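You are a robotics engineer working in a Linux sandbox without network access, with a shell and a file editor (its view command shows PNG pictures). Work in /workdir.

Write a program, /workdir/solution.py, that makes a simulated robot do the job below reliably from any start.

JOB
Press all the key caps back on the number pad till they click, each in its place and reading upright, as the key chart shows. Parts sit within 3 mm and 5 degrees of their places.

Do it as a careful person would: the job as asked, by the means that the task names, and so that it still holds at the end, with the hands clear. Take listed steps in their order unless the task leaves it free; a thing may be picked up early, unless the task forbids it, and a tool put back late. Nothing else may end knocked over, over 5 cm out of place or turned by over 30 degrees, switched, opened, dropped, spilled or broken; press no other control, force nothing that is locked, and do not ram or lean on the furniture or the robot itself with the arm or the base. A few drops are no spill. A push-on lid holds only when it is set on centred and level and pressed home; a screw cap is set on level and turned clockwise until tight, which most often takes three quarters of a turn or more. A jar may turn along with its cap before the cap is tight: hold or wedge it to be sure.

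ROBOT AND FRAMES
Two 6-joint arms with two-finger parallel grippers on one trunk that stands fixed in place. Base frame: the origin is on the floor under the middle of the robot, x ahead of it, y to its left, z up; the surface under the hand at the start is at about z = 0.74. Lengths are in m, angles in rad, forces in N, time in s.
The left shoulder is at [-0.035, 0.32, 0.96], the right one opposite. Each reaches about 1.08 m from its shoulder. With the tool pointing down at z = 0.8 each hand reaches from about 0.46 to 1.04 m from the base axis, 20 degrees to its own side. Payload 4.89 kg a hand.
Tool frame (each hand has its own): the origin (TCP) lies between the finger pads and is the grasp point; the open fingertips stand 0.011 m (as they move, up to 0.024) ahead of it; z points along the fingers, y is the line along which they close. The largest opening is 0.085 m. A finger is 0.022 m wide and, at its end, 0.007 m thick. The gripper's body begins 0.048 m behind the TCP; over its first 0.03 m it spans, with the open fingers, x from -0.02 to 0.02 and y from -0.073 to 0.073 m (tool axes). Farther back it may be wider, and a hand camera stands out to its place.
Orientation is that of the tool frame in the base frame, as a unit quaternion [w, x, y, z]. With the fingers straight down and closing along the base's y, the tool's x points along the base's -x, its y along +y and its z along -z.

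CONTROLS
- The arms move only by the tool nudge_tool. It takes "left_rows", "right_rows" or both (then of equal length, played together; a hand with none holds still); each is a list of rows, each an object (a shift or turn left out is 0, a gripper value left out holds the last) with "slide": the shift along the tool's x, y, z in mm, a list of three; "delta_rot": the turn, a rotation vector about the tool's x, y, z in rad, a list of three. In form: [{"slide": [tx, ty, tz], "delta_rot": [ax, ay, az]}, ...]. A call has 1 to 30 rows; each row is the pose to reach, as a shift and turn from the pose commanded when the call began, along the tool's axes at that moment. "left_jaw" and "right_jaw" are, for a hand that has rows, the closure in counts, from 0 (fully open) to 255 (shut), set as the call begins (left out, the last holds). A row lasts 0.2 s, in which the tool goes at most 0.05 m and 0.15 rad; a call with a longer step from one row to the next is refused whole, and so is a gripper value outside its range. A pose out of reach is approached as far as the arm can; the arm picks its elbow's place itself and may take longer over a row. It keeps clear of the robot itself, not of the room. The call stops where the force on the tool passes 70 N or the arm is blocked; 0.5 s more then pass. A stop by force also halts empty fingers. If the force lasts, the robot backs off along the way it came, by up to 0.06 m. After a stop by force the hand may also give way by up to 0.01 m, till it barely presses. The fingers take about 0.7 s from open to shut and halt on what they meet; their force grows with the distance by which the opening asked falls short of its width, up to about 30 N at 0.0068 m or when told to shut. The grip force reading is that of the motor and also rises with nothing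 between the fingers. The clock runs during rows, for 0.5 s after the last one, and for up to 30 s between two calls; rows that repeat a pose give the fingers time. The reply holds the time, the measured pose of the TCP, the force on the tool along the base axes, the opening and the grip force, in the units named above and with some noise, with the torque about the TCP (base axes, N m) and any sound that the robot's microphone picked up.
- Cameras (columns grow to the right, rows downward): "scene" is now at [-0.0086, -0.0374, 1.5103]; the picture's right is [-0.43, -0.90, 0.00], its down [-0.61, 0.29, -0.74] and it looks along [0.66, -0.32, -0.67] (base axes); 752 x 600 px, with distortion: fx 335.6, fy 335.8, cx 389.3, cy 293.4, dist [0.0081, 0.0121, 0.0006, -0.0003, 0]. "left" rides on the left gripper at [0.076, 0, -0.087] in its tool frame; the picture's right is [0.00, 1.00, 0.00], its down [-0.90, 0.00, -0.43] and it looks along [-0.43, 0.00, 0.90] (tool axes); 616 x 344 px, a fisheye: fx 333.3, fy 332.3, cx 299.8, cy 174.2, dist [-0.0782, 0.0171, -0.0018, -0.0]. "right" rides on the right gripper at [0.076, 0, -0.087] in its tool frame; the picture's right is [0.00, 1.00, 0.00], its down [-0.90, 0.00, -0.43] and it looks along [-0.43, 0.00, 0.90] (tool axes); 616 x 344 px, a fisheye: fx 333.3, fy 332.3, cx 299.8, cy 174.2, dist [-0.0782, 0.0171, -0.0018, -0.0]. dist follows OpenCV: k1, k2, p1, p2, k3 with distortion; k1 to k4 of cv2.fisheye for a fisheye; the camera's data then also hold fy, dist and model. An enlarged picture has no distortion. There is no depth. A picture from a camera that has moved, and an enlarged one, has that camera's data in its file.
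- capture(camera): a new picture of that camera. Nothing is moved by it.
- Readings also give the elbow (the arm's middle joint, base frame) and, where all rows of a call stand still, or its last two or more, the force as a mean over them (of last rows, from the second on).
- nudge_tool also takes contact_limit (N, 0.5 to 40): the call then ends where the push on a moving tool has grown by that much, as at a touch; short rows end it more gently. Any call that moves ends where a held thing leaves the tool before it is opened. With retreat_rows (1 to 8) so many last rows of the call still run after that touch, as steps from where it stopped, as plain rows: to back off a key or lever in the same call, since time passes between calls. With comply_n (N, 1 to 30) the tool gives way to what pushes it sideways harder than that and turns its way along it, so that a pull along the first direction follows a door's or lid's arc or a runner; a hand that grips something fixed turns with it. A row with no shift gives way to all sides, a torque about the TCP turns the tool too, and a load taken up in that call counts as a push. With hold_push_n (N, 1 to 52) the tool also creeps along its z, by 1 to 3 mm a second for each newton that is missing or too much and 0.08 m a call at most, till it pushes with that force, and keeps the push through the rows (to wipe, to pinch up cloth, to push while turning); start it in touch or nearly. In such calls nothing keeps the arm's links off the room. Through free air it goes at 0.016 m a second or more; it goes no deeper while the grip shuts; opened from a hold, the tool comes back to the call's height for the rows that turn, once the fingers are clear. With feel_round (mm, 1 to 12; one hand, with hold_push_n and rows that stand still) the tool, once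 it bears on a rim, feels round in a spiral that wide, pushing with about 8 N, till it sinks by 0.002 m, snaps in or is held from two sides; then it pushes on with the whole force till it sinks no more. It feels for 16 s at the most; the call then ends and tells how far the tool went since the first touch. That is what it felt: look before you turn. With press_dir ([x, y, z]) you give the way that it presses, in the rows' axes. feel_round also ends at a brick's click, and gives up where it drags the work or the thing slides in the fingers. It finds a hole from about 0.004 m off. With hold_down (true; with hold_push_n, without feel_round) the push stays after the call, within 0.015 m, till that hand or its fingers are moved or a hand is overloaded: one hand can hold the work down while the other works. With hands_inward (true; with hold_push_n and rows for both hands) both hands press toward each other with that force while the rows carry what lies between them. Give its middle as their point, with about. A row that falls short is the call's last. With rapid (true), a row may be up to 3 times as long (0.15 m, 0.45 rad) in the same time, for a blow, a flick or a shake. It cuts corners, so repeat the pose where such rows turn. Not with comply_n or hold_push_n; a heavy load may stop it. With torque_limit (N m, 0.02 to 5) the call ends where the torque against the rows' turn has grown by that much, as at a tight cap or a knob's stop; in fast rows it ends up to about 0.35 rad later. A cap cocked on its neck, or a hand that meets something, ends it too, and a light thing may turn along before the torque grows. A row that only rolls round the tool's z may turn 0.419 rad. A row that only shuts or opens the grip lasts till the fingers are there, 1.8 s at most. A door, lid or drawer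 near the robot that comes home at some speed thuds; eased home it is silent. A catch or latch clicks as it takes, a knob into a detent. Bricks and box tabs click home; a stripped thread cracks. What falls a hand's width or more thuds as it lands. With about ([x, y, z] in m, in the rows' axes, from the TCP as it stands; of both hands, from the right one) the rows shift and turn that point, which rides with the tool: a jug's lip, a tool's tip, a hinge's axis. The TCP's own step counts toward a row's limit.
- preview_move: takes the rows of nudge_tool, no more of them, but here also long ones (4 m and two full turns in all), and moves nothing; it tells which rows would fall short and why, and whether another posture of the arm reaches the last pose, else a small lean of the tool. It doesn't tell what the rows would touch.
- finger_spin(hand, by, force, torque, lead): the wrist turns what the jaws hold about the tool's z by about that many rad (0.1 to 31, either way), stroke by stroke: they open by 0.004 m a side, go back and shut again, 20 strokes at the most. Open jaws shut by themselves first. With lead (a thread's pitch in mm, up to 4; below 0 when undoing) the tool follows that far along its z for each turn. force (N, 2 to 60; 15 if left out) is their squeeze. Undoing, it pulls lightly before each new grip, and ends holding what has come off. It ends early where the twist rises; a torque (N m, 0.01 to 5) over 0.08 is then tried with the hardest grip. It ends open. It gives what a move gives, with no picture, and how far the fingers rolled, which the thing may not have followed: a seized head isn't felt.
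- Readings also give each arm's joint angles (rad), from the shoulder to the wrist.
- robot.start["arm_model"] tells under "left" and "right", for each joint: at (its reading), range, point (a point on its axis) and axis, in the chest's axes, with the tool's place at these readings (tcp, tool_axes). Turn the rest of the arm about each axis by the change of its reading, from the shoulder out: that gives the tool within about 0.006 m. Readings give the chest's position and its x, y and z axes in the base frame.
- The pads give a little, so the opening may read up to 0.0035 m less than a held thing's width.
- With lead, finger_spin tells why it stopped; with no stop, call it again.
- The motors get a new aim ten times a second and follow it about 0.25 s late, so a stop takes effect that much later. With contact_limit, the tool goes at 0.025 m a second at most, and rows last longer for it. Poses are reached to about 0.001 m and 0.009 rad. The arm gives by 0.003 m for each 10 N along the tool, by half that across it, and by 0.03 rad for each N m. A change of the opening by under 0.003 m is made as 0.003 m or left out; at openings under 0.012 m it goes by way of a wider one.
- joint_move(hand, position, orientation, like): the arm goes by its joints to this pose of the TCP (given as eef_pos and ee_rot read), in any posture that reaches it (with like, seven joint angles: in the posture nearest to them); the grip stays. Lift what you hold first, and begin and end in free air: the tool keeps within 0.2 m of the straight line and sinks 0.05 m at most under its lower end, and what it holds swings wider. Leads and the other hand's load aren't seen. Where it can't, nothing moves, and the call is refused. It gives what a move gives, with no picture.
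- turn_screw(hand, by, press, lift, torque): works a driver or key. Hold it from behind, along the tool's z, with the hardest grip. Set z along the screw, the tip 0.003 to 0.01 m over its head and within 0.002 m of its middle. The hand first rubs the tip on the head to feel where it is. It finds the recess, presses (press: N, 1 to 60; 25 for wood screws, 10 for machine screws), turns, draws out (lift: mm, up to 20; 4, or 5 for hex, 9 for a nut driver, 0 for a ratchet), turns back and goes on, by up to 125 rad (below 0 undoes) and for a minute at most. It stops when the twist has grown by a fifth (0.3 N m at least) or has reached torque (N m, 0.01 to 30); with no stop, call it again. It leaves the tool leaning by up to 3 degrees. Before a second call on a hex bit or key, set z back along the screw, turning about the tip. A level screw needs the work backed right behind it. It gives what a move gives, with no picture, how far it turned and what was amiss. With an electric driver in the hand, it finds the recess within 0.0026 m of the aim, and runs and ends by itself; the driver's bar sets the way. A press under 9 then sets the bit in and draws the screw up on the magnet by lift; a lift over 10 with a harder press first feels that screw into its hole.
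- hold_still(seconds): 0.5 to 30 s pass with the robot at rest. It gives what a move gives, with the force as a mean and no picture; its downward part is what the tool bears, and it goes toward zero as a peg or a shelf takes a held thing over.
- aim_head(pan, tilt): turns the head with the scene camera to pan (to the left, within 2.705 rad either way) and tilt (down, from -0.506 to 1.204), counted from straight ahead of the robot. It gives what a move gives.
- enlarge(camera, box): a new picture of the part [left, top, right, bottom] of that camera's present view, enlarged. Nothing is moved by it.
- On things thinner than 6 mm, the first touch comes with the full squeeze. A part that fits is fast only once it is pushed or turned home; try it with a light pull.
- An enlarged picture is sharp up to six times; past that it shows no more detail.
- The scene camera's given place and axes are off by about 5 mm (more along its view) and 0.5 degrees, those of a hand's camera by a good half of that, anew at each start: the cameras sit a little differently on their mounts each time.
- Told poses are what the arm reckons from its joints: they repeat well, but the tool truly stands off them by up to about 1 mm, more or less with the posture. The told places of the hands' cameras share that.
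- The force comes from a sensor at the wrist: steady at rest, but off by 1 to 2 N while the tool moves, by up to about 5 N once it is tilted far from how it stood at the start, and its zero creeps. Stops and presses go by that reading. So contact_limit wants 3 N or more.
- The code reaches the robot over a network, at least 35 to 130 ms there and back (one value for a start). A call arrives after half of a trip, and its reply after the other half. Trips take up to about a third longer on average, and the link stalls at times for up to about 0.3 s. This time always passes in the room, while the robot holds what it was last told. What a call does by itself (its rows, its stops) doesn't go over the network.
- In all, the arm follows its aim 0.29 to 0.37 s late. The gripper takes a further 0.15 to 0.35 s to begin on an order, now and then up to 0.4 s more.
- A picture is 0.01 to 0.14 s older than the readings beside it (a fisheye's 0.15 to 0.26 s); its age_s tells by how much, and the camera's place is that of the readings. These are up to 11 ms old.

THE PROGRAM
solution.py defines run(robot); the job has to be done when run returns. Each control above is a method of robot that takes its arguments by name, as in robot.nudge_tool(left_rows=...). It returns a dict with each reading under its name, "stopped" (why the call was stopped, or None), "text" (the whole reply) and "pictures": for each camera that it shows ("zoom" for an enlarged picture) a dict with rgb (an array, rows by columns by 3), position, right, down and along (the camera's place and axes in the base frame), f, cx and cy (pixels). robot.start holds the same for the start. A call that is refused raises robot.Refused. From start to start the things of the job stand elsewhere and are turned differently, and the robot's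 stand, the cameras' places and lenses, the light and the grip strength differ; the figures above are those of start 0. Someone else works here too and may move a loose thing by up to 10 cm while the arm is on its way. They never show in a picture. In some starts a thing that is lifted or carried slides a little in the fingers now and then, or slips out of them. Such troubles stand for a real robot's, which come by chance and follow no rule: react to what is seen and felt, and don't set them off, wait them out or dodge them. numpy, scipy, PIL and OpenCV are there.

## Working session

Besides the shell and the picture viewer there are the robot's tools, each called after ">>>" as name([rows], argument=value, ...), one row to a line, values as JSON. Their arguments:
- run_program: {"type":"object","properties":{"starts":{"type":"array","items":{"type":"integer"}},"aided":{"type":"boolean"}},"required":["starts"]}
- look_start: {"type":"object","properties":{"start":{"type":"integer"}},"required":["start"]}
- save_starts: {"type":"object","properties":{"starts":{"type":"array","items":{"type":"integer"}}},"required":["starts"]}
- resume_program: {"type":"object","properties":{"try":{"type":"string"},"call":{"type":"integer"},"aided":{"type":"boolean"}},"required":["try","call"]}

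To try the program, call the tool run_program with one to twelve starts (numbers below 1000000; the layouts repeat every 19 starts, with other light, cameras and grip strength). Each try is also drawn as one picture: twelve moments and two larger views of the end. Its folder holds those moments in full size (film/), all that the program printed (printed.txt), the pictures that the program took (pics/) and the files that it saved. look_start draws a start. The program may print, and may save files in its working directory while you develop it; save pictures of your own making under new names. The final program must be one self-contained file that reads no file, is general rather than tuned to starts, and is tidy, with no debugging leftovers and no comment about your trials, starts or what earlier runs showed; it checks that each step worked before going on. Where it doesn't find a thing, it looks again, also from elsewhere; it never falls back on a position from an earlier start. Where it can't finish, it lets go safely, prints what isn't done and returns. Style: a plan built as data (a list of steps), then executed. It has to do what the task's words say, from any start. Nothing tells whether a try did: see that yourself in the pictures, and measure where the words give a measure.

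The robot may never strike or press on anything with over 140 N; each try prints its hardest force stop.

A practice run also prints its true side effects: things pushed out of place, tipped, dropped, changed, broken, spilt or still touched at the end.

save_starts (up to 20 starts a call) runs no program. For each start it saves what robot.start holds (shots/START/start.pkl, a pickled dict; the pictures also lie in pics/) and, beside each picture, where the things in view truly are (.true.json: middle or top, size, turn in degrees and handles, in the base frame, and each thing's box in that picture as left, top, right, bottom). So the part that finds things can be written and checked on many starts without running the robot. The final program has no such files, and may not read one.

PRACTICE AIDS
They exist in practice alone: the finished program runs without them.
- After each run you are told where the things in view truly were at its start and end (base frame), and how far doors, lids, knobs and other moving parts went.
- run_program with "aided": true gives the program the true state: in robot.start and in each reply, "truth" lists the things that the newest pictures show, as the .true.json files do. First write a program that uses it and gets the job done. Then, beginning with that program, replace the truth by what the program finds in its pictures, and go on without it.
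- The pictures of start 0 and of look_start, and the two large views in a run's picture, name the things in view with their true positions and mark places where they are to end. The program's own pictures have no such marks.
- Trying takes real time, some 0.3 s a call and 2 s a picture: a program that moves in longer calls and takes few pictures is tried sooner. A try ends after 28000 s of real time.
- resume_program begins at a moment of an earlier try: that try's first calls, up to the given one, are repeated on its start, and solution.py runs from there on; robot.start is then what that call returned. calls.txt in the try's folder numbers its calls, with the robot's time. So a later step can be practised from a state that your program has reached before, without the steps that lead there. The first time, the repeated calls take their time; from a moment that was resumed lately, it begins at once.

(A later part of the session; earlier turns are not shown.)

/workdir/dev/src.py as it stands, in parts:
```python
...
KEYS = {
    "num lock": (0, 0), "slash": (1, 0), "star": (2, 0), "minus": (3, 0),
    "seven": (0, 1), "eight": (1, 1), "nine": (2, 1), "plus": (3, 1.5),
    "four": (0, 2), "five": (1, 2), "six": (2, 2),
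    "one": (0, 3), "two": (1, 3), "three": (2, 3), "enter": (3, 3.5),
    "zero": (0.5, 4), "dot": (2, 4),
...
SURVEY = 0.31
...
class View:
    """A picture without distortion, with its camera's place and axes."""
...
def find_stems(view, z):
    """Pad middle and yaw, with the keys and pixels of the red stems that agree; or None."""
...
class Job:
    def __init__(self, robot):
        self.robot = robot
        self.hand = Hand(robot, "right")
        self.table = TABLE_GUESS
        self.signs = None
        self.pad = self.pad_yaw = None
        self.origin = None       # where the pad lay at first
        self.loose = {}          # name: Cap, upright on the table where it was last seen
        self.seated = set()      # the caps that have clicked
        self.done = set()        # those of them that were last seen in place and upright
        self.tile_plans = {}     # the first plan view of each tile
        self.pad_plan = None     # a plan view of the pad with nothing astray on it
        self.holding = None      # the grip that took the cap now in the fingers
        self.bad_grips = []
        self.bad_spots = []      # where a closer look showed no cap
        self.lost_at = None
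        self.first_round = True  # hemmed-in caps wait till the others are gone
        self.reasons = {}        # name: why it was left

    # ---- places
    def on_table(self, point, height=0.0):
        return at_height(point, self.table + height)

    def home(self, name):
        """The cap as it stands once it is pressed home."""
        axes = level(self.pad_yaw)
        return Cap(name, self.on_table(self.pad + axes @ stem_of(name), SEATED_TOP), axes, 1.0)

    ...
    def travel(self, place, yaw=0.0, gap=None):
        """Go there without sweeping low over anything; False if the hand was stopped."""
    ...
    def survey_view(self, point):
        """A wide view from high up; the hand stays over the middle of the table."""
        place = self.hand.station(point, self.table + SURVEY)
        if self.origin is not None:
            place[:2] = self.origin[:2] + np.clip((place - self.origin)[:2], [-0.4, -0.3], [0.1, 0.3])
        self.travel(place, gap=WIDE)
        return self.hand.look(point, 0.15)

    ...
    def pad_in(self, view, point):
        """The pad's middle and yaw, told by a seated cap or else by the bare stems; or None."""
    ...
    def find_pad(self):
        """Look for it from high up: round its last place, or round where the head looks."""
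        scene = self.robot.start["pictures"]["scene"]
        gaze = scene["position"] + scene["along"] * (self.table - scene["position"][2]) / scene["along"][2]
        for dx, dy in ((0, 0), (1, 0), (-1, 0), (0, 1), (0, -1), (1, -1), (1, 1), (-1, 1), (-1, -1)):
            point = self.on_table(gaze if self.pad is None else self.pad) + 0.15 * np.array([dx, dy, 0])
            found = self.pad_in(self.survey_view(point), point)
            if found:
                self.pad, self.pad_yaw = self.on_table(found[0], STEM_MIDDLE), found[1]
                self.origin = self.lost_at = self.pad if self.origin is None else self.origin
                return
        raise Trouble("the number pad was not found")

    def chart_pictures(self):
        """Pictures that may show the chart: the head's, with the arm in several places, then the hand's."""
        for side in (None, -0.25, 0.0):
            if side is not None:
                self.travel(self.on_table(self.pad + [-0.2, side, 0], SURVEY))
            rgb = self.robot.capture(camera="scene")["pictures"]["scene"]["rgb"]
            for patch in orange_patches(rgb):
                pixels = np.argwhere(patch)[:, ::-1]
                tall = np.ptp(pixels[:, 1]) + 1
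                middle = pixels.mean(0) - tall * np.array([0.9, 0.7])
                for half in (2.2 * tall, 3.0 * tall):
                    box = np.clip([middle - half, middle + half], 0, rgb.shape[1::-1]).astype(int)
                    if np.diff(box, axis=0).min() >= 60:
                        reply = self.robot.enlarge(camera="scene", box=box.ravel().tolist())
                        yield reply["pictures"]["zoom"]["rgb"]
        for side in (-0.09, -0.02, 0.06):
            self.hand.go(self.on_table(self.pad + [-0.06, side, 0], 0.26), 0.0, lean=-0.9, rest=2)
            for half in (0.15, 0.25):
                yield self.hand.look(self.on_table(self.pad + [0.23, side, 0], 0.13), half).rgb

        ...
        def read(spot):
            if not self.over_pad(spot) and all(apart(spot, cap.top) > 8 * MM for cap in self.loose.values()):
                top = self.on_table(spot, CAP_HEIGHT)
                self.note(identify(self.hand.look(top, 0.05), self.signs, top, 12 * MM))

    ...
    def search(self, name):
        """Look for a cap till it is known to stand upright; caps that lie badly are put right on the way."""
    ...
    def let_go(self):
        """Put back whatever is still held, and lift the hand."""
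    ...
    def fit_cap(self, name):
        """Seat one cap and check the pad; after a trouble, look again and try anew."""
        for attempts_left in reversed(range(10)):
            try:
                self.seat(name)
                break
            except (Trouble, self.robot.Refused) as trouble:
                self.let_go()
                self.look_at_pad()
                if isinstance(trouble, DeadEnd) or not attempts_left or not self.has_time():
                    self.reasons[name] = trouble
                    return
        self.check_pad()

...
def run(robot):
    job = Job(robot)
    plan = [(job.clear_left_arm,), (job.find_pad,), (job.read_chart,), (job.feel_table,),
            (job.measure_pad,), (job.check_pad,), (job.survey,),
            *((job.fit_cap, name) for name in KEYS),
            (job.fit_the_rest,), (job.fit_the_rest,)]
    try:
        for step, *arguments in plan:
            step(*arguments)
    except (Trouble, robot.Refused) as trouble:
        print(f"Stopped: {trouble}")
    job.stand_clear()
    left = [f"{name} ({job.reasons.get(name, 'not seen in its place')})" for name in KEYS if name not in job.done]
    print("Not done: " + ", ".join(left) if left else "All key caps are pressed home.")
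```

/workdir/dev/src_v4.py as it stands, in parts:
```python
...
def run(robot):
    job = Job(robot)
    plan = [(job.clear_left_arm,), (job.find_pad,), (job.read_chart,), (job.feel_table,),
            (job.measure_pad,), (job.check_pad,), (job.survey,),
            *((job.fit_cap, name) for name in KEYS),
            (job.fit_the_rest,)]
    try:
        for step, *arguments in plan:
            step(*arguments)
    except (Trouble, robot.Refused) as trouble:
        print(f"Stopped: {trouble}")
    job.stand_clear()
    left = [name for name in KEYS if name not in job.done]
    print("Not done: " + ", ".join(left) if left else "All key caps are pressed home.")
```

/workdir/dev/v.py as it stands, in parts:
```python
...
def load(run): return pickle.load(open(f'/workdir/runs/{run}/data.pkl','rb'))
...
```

View /workdir/runs/019_start135/film.png

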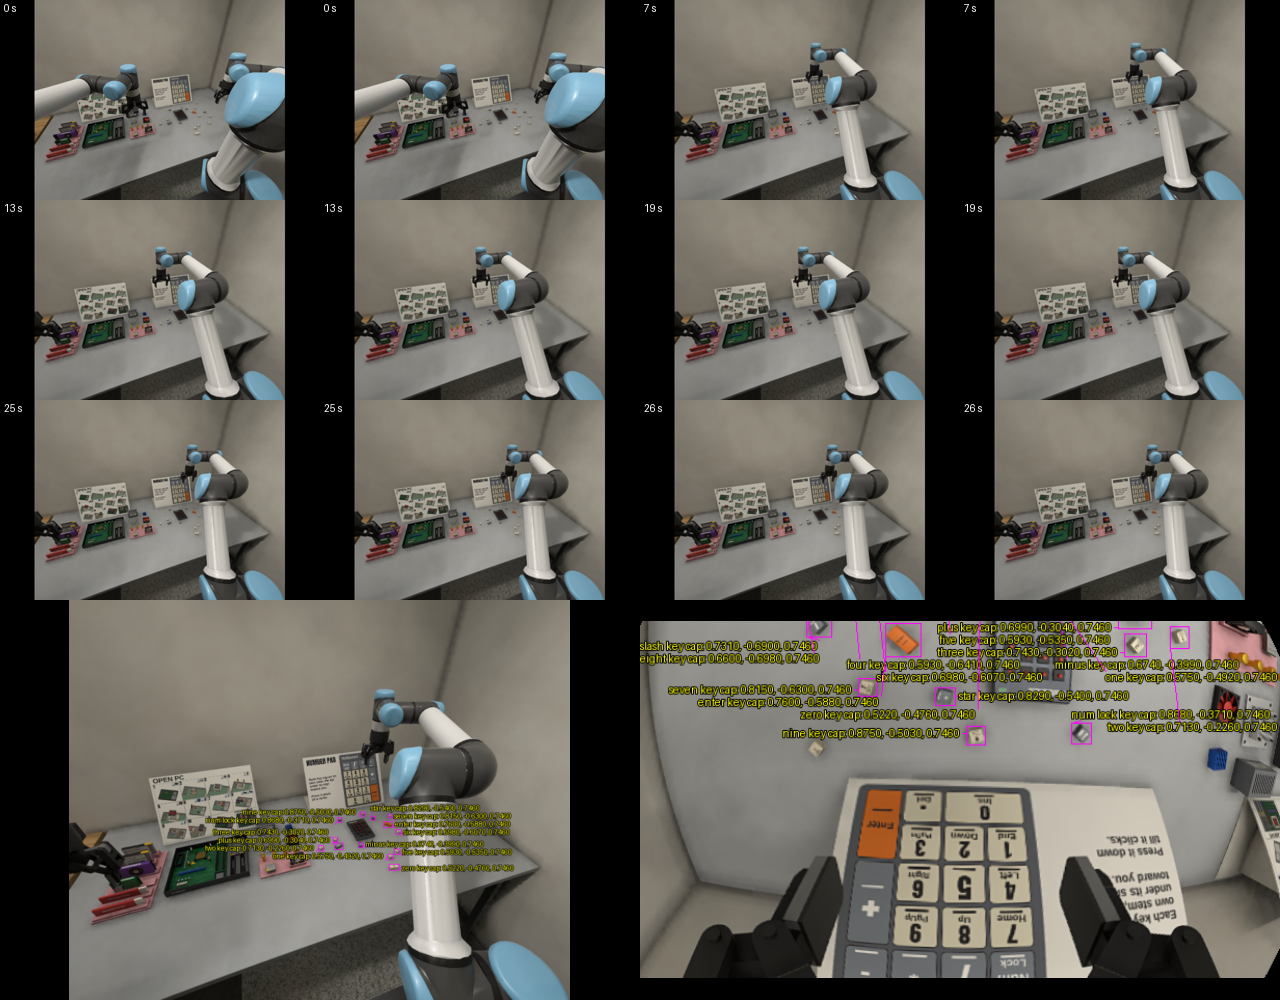

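```bash
cd /workdir; python3 - <<'E'
import cv2,glob,numpy as np
fs=sorted(glob.glob('runs/019_start135/pics/*_zoom.png'))
ims=[cv2.imread(f) for f in fs]
print([i.shape for i in ims])
ims=[cv2.resize(i,(430,430),interpolation=cv2.INTER_AREA) for i in ims]
cv2.imwrite('/tmp/a.png',np.vstack([np.hstack(ims[k:k+3]) for k in (0,3,6)]))
E
cat runs/019_start135/pics/005_zoom.json
```

```text
[(616, 616, 3), (616, 616, 3), (616, 616, 3), (616, 616, 3), (616, 616, 3), (616, 616, 3), (616, 616, 3), (616, 616, 3), (616, 616, 3)]
{"position": [0.7841, -0.3953, 1.1367], "right": [0.0009, 1.0, -0.0006], "down": [0.903, -0.0006, 0.4295], "along": [0.4295, -0.0009, -0.903], "f": 907.7, "cx": 293.4, "cy": 84.4, "age_s": 0.238}
```

View /tmp/a.png

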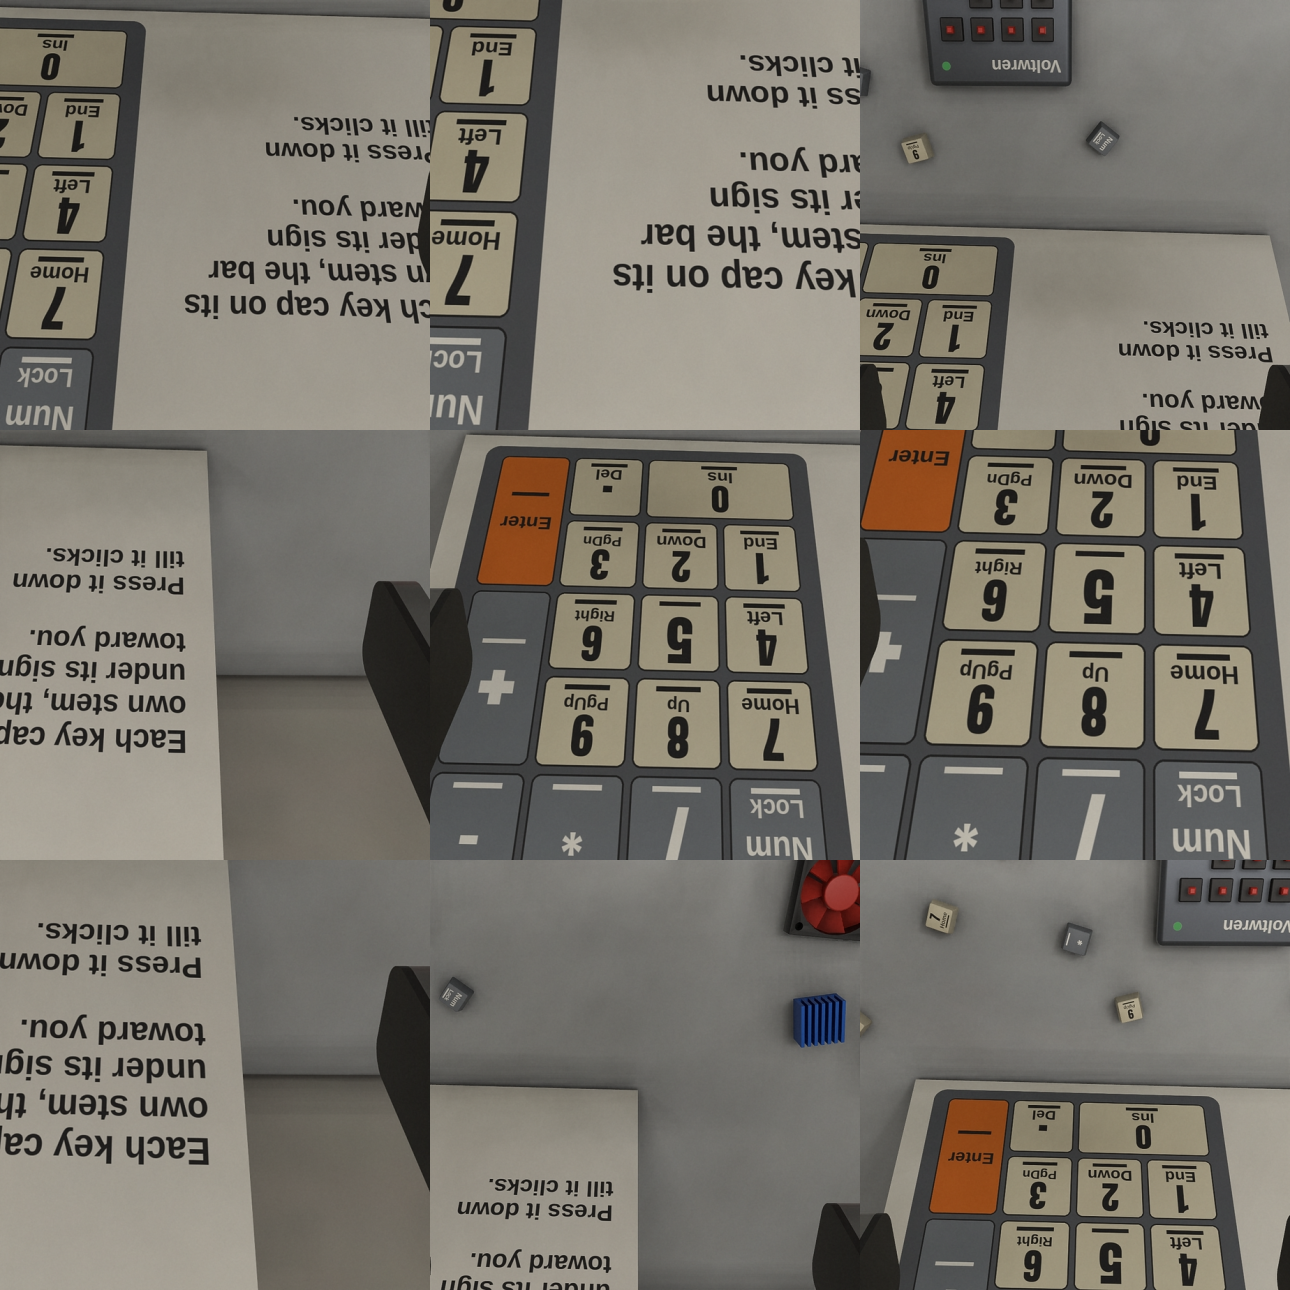

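```bash
cd /workdir; ls shots | tr '\n' ' '; echo; cat runs/019_start135/pics/000_scene.json; echo; python3 - <<'E'
import glob,json,re,numpy as np
rows=[]
for f in glob.glob('runs/*/pics/000_scene.json')+glob.glob('shots/*/pics/000_scene.json'):
    j=json.load(open(f))
    m=re.search(r'start(\d+)',f) or re.search(r'shots/(\d+)',f)
    s=int(m.group(1))
    p=np.array(j['position']);a=np.array(j['along'])
    g=p+a*(0.74-p[2])/a[2]
    r=json.load(open(f.replace('scene','right')))
    rows.append((s%19,s,tuple(np.round(g[:2],3)),tuple(np.round(p,2)),tuple(np.round(r['position'],2))))
for r in sorted(set(rows)): print(r[0],r[1],*[' '.join(f'{v:.2f}' for v in x)+' |' for x in r[2:]])
E
```

```text
0 1 10 11 12 13 14 15 16 17 18 2 3 4 5 6 7 8 9 
{"position": [0.0006, -0.0288, 1.5227], "right": [-0.3147, -0.9492, 0.0], "down": [-0.5362, 0.1778, -0.8252], "along": [0.7832, -0.2597, -0.5649], "f": 357.1, "cx": 389.3, "cy": 293.4, "fy": 357.2, "dist": [0.0081, 0.0121, 0.0006, -0.0003, 0], "model": "radial", "age_s": 0.037}
0 0 0.75 -0.40 | -0.01 -0.04 1.51 | 0.34 -0.50 1.14 |
0 114 0.74 -0.38 | -0.01 -0.04 1.51 | 0.37 -0.65 1.17 |
0 133 0.55 -0.46 | -0.02 -0.05 1.50 | 0.40 -0.53 1.11 |
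1 1 0.55 -0.43 | -0.02 -0.05 1.50 | 0.35 -0.50 1.15 |
1 115 0.53 -0.41 | -0.02 -0.04 1.50 | 0.33 -0.47 1.08 |
1 134 0.54 -0.44 | -0.02 -0.05 1.50 | 0.43 -0.54 1.10 |
2 2 0.73 -0.39 | -0.01 -0.04 1.51 | 0.28 -0.54 1.10 |
2 116 0.74 -0.40 | -0.01 -0.04 1.51 | 0.33 -0.55 1.15 |
2 135 1.09 -0.39 | 0.00 -0.03 1.52 | 0.41 -0.59 1.15 |
3 3 0.51 -0.42 | -0.02 -0.05 1.50 | 0.38 -0.47 1.17 |
3 117 0.53 -0.40 | -0.02 -0.04 1.50 | 0.33 -0.43 1.09 |
3 136 0.54 -0.38 | -0.02 -0.04 1.50 | 0.30 -0.55 1.14 |
4 4 0.41 -0.51 | -0.03 -0.06 1.50 | 0.45 -0.58 1.08 |
4 118 0.57 -0.49 | -0.02 -0.05 1.50 | 0.29 -0.56 1.17 |
4 137 0.53 -0.54 | -0.02 -0.05 1.51 | 0.35 -0.46 1.17 |
5 5 0.55 -0.40 | -0.02 -0.04 1.50 | 0.31 -0.48 1.09 |
5 119 0.55 -0.40 | -0.02 -0.04 1.50 | 0.38 -0.54 1.07 |
5 138 0.65 -0.47 | -0.01 -0.05 1.51 | 0.44 -0.61 1.17 |
6 6 0.65 -0.38 | -0.01 -0.04 1.51 | 0.34 -0.47 1.08 |
6 120 0.63 -0.43 | -0.01 -0.04 1.51 | 0.34 -0.63 1.16 |
6 139 0.65 -0.38 | -0.01 -0.04 1.51 | 0.40 -0.57 1.10 |
7 7 0.77 -0.39 | -0.01 -0.04 1.51 | 0.30 -0.47 1.17 |
7 121 0.79 -0.38 | -0.01 -0.03 1.51 | 0.40 -0.60 1.15 |
8 8 0.64 -0.44 | -0.01 -0.04 1.51 | 0.44 -0.55 1.17 |
8 103 0.62 -0.40 | -0.01 -0.04 1.50 | 0.37 -0.65 1.16 |
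8 122 0.62 -0.46 | -0.02 -0.05 1.51 | 0.34 -0.54 1.11 |
9 9 0.59 -0.47 | -0.02 -0.05 1.51 | 0.36 -0.46 1.08 |
9 104 0.66 -0.35 | -0.01 -0.04 1.51 | 0.39 -0.55 1.15 |
9 123 0.64 -0.34 | -0.01 -0.04 1.50 | 0.41 -0.56 1.09 |
10 10 0.77 -0.38 | -0.01 -0.03 1.51 | 0.36 -0.52 1.14 |
10 105 0.77 -0.35 | -0.01 -0.03 1.51 | 0.34 -0.50 1.09 |
10 124 0.73 -0.42 | -0.01 -0.04 1.51 | 0.38 -0.48 1.16 |
11 11 0.50 -0.43 | -0.02 -0.05 1.50 | 0.48 -0.57 1.14 |
11 106 0.48 -0.45 | -0.02 -0.05 1.50 | 0.34 -0.43 1.09 |
11 125 0.48 -0.46 | -0.02 -0.05 1.50 | 0.40 -0.63 1.13 |
12 12 0.73 -0.37 | -0.01 -0.04 1.51 | 0.42 -0.59 1.08 |
12 107 0.67 -0.43 | -0.01 -0.04 1.51 | 0.39 -0.59 1.13 |
12 126 0.81 -0.35 | -0.01 -0.03 1.51 | 0.42 -0.49 1.14 |
13 13 0.52 -0.45 | -0.02 -0.05 1.50 | 0.41 -0.54 1.17 |
13 108 0.52 -0.46 | -0.02 -0.05 1.50 | 0.34 -0.44 1.13 |
13 127 0.53 -0.64 | -0.03 -0.06 1.51 | 0.35 -0.66 1.16 |
14 14 0.69 -0.33 | -0.01 -0.03 1.51 | 0.40 -0.59 1.10 |
14 109 0.63 -0.39 | -0.01 -0.04 1.50 | 0.43 -0.58 1.15 |
14 128 0.58 -0.42 | -0.02 -0.04 1.50 | 0.42 -0.59 1.07 |
15 15 0.65 -0.46 | -0.01 -0.04 1.51 | 0.33 -0.53 1.11 |
15 110 0.64 -0.45 | -0.01 -0.04 1.51 | 0.36 -0.48 1.11 |
15 129 0.43 -0.32 | -0.02 -0.04 1.49 | 0.32 -0.54 1.11 |
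16 16 0.62 -0.43 | -0.02 -0.04 1.51 | 0.29 -0.57 1.08 |
16 111 0.62 -0.40 | -0.01 -0.04 1.50 | 0.26 -0.51 1.08 |
16 130 0.61 -0.42 | -0.02 -0.04 1.50 | 0.34 -0.60 1.12 |
17 17 0.65 -0.43 | -0.01 -0.04 1.51 | 0.39 -0.59 1.07 |
17 112 0.65 -0.51 | -0.02 -0.05 1.51 | 0.38 -0.53 1.17 |
17 131 0.68 -0.43 | -0.01 -0.04 1.51 | 0.35 -0.59 1.13 |
18 18 0.65 -0.45 | -0.01 -0.04 1.51 | 0.37 -0.49 1.15 |
18 113 0.57 -0.50 | -0.02 -0.05 1.51 | 0.42 -0.62 1.07 |
18 132 0.63 -0.46 | -0.02 -0.05 1.51 | 0.38 -0.62 1.15 |
```

```bash
cd /workdir; ls shots/0 shots/0/pics; python3 -c "
import json;d=json.load(open('shots/0/pics/000_scene.true.json'));print(str(d)[:1500])"
```

```text
shots/0:
pics
start.pkl

shots/0/pics:
000_left.json
000_left.png
000_left.true.json
000_right.json
000_right.png
000_right.true.json
000_scene.json
000_scene.png
000_scene.true.json
{'time_s': 0.0, 'things': [{'name': 'num lock key cap', 'centre': [0.556, -0.338, 0.746], 'size': [0.018, 0.018, 0.012], 'yaw': -63.0, 'tilt': 0, 'foot_top_z': [0.74, 0.752], 'box': [395, 334, 403, 342]}, {'name': 'slash key cap', 'centre': [0.879, -0.495, 0.746], 'size': [0.018, 0.018, 0.012], 'yaw': 97.0, 'tilt': 0, 'foot_top_z': [0.74, 0.752], 'box': [395, 260, 401, 266]}, {'name': 'star key cap', 'centre': [0.653, -0.357, 0.746], 'size': [0.018, 0.018, 0.012], 'yaw': 89.0, 'tilt': 0, 'foot_top_z': [0.74, 0.752], 'box': [387, 310, 394, 318]}, {'name': 'minus key cap', 'centre': [0.861, -0.625, 0.746], 'size': [0.018, 0.018, 0.012], 'yaw': 57.0, 'tilt': 0, 'foot_top_z': [0.74, 0.752], 'box': [428, 254, 433, 260]}, {'name': 'seven key cap', 'centre': [0.672, -0.583, 0.746], 'size': [0.018, 0.018, 0.012], 'yaw': -103.0, 'tilt': 0, 'foot_top_z': [0.74, 0.752], 'box': [445, 287, 451, 293]}, {'name': 'eight key cap', 'centre': [0.701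, -0.524, 0.746], 'size': [0.018, 0.018, 0.012], 'yaw': -4.0, 'tilt': 0, 'foot_top_z': [0.74, 0.752], 'box': [426, 287, 432, 293]}, {'name': 'nine key cap', 'centre': [0.643, -0.204, 0.746], 'size': [0.018, 0.018, 0.012], 'yaw': -15.0, 'tilt': 0, 'foot_top_z': [0.74, 0.752], 'box': [343, 329, 350, 335]}, {'name': 'plus key cap', 'centre': [0.83, -0.533, 0.746], 'size': [0.018, 0.037, 0.012], 'yaw': -36.0, 'tilt': 0, 'foot_top_z': [0.74, 0.752], 'box': [408, 264, 418, 271]}, {'name': 'four key cap', 'centre': [0.742, -0.525, 0.746], 'size': [0.018, 0.
```

```bash
cd /workdir; python3 - <<'E'
p='dev/src.py'
s=open(p).read()
def rep(a,b):
    global s
    assert s.count(a)==1,a
    s=s.replace(a,b)
rep('''        """Look for it from high up: round its last place, or round where the head looks."""
        scene = self.robot.start["pictures"]["scene"]
        gaze = scene["position"] + scene["along"] * (self.table - scene["position"][2]) / scene["along"][2]
        for dx, dy in ((0, 0), (1, 0), (-1, 0), (0, 1), (0, -1), (1, -1), (1, 1), (-1, 1), (-1, -1)):
            point = self.on_table(gaze if self.pad is None else self.pad) + 0.15 * np.array([dx, dy, 0])
            found = self.pad_in(self.survey_view(point), point)
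''','''        """Look for it from high up: where it lay last, then all over the arm's reach, from near to far."""
        reach = [self.hand.base + (x, y * (-1) ** row, 0)
                 for row, x in enumerate((0.3, 0.45, 0.6, 0.75)) for y in (-0.18, 0, 0.18)]
        for point in map(self.on_table, reach if self.pad is None else [self.pad, *reach]):
            found = self.pad_in(self.survey_view(point), point)
''')
rep('''            if side is not None:
                self.travel(self.on_table(self.pad + [-0.2, side, 0], SURVEY))
''','''            if side is not None:
                self.travel(self.on_table(self.pad + [-0.2, side, 0], SURVEY))
                x, y, z = self.pad - self.robot.start["pictures"]["scene"]["position"]
                self.robot.aim_head(pan=float(np.arctan2(y, x)), tilt=float(np.arctan2(-z, np.hypot(x, y))))
''')
open(p,'w').write(s)
E
ls runs/019_start137/film | head -20; python3 - <<'E'
import cv2,glob,numpy as np
fs=sorted(glob.glob('/workdir/runs/019_start137/pics/*_zoom.png'))
print(len(fs),[f[-12:-9] for f in fs[:12]])
E
grep -c . runs/019_start134/calls.txt; head -5 runs/019_start134/calls.txt
```

```text
00_0s.png
01_35s.png
02_70s.png
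03_105s.png
04_147s.png
05_209s.png
06_263s.png
07_365s.png
08_504s.png
09_625s.png
10_730s.png
11_835s.png
128 ['005', '007', '009', '018', '020', '024', '027', '030', '032', '035', '037', '041']
702
1 3.4 s nudge_tool
2 4.5 s nudge_tool
3 6.2 s nudge_tool
4 6.3 s enlarge
5 6.4 s capture
```

View /workdir/runs/019_start137/film.png

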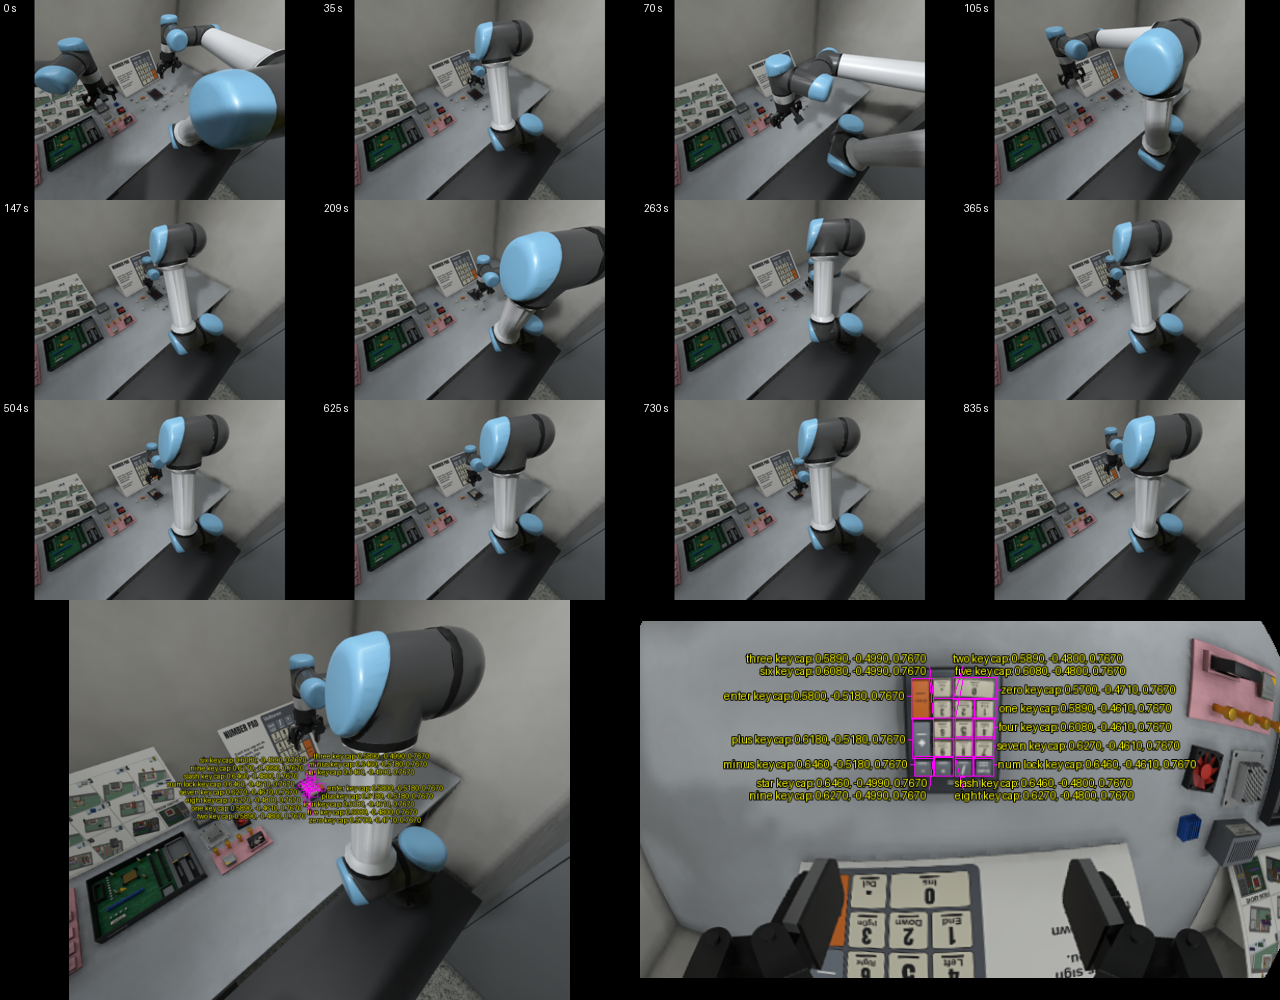

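```bash
cd /workdir; cat > dev/where.py <<'E'
import sys,glob,json,cv2,numpy as np
sys.path.insert(0,'/workdir/dev')
import src
for run in sys.argv[1:]:
    for f in sorted(glob.glob(f'/workdir/runs/{run}/pics/*_zoom.png'))[:6]:
        j=json.load(open(f[:-3]+'json'))
        v=src.View(cv2.imread(f)[...,::-1].copy(),j['f'],(j['cx'],j['cy']),np.array(j['position']),np.array([j[k] for k in('right','down','along')]).T)
        r=src.find_stems(v,.7638)
        if r: print(run,f[-12:-9],r[0].round(3),round(r[1],3)); break
E
python3 dev/where.py 019_start137 017_start118; python3 - <<'E'
import glob
for s in (134,138):
    L=open(f'/workdir/runs/019_start{s}/calls.txt').read().splitlines()
    print(s,''.join({'nudge_tool':'.','enlarge':'E','capture':'C'}.get(l.split()[3],'?') for l in L))
    print(set(l.split(None,4)[4] for l in L if len(l.split())>4))
E
```

```text
019_start137 005 [ 0.609 -0.487  0.764] 0.004
017_start118 005 [ 0.608 -0.491  0.764] 0.006
134 ...ECEE.CE.E......E.E..E..E.E.E.E.E..E..E..EE.EEE.EEE.EEE.E.E.EEEEE.EE.EE.E.E.EE.EEE.EEE.E.E.EEE.E.E.E..E.......E.......E.....E..E.......E.......E.....E..E.......E.......E.....E..E.......E.......E.....E..E.......E...........E.....E..E..........E..E..E..E.E.E.E..E.......E.........E.E.E.E..E...............E.E.E.E..E.......E.......E.....E..E.......E.......E.....E..E.......E.......E.....E..E.......E.......E.....E..E.......E.......E.....E..E.......E.......E.....E..E..........E..E..E..EEEEE..E.E.E.E..E..............E.E.E.E..E...............E.E.E.E..E.......E.......E.....E..E.......E.......E.....E..E.......E........E.....E..E.......E.......E.....E..E.......E.........E.....E..E.......E.......E.....E..
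set()
138 ...ECEE.CE.E......E.E..E..E.E.E.E.E..E..E..E.EE.EE.EEEE.E.E.EEE.EEE.E.E.EEE.EEEE.EEEE.EEEE.E.E.EE.E.E.E..E.......E.......E.....E..E...........E.......E.....E..E..E..EEEEE..E.......E.......E.....E..E.......E.......E.....E..E.......E.......E.....E..E.......E.......E.....E..E.......E............E.....E..E..........E............E.....E..E.........E.......E.....E..E.......E.......E.....E..E.......E.......E.....E..E.......E.......E.....E..E.......E.......E.....E..E.......E........E.....E..E..........E..E..E..EEE..E..E..............E.E.E.E...E..E.......E.......E.....E..E........E.......E.....E..E.......E.......E.....E..
set()
```

```bash
cd /workdir; python3 - <<'E'
p='dev/src.py'
s=open(p).read()
def rep(a,b):
    global s
    assert s.count(a)==1,a
    s=s.replace(a,b)
rep('''        for side in (None, -0.25, 0.0):
            if side is not None:
                self.travel(self.on_table(self.pad + [-0.2, side, 0], SURVEY))
                x, y, z = self.pad - self.robot.start["pictures"]["scene"]["position"]
                self.robot.aim_head(pan=float(np.arctan2(y, x)), tilt=float(np.arctan2(-z, np.hypot(x, y))))
''','''        x, y, z = self.pad - self.robot.start["pictures"]["scene"]["position"]
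        self.robot.aim_head(pan=float(np.arctan2(y, x)), tilt=float(np.arctan2(-z, np.hypot(x, y))))
        for shift in ((-0.2, -0.25, 0), (-0.1, -0.3, 0), (-0.2, 0, 0)):
            self.travel(self.on_table(self.pad + shift, SURVEY))
''')
rep('''            except (Trouble, self.robot.Refused) as trouble:
                self.let_go()
''','''            except (Trouble, self.robot.Refused) as trouble:
                print(f"Setback with the {name} cap: {trouble}.")
                self.let_go()
''')
rep('''        self.reasons = {}        # name: why it was left
''','')
rep('''                    self.reasons[name] = trouble
''','')
rep('''    left = [f"{name} ({job.reasons.get(name, 'not seen in its place')})" for name in KEYS if name not in job.done]
    print("Not done: " + ", ".join(left) if left else "All key caps are pressed home.")''',
'''    left = [name for name in KEYS if name not in job.done]
    print(f"Not pressed home in their places: {', '.join(left)}." if left else "All key caps are pressed home.")''')
rep('''print(f"Stopped: {trouble}")''','''print(f"Stopped: {trouble}.")''')
open(p,'w').write(s)
E
grep -n "reasons" dev/*.py | grep -v src_v; cp dev/src.py solution.py; cp dev/src.py dev/src_v7.py
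sed -n '/def find_pad/,/def read_chart/p' solution.py
```

```text
    def find_pad(self):
        """Look for it from high up: where it lay last, then all over the arm's reach, from near to far."""
        reach = [self.hand.base + (x, y * (-1) ** row, 0)
                 for row, x in enumerate((0.3, 0.45, 0.6, 0.75)) for y in (-0.18, 0, 0.18)]
        for point in map(self.on_table, reach if self.pad is None else [self.pad, *reach]):
            found = self.pad_in(self.survey_view(point), point)
            if found:
                self.pad, self.pad_yaw = self.on_table(found[0], STEM_MIDDLE), found[1]
                self.origin = self.lost_at = self.pad if self.origin is None else self.origin
                return
        raise Trouble("the number pad was not found")

    def chart_pictures(self):
        """Pictures that may show the chart: the head's, with the arm in several places, then the hand's."""
        x, y, z = self.pad - self.robot.start["pictures"]["scene"]["position"]
        self.robot.aim_head(pan=float(np.arctan2(y, x)), tilt=float(np.arctan2(-z, np.hypot(x, y))))
        for shift in ((-0.2, -0.25, 0), (-0.1, -0.3, 0), (-0.2, 0, 0)):
            self.travel(self.on_table(self.pad + shift, SURVEY))
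            rgb = self.robot.capture(camera="scene")["pictures"]["scene"]["rgb"]
            for patch in orange_patches(rgb):
                pixels = np.argwhere(patch)[:, ::-1]
                tall = np.ptp(pixels[:, 1]) + 1
                middle = pixels.mean(0) - tall * np.array([0.9, 0.7])
                for half in (2.2 * tall, 3.0 * tall):
                    box = np.clip([middle - half, middle + half], 0, rgb.shape[1::-1]).astype(int)
                    if np.diff(box, axis=0).min() >= 60:
                        reply = self.robot.enlarge(camera="scene", box=box.ravel().tolist())
                        yield reply["pictures"]["zoom"]["rgb"]
        for side in (-0.09, -0.02, 0.06):
            self.hand.go(self.on_table(self.pad + [-0.06, side, 0], 0.26), 0.0, lean=-0.9, rest=2)
            for half in (0.15, 0.25):
                yield self.hand.look(self.on_table(self.pad + [0.23, side, 0], 0.13), half).rgb

    def read_chart(self):
```

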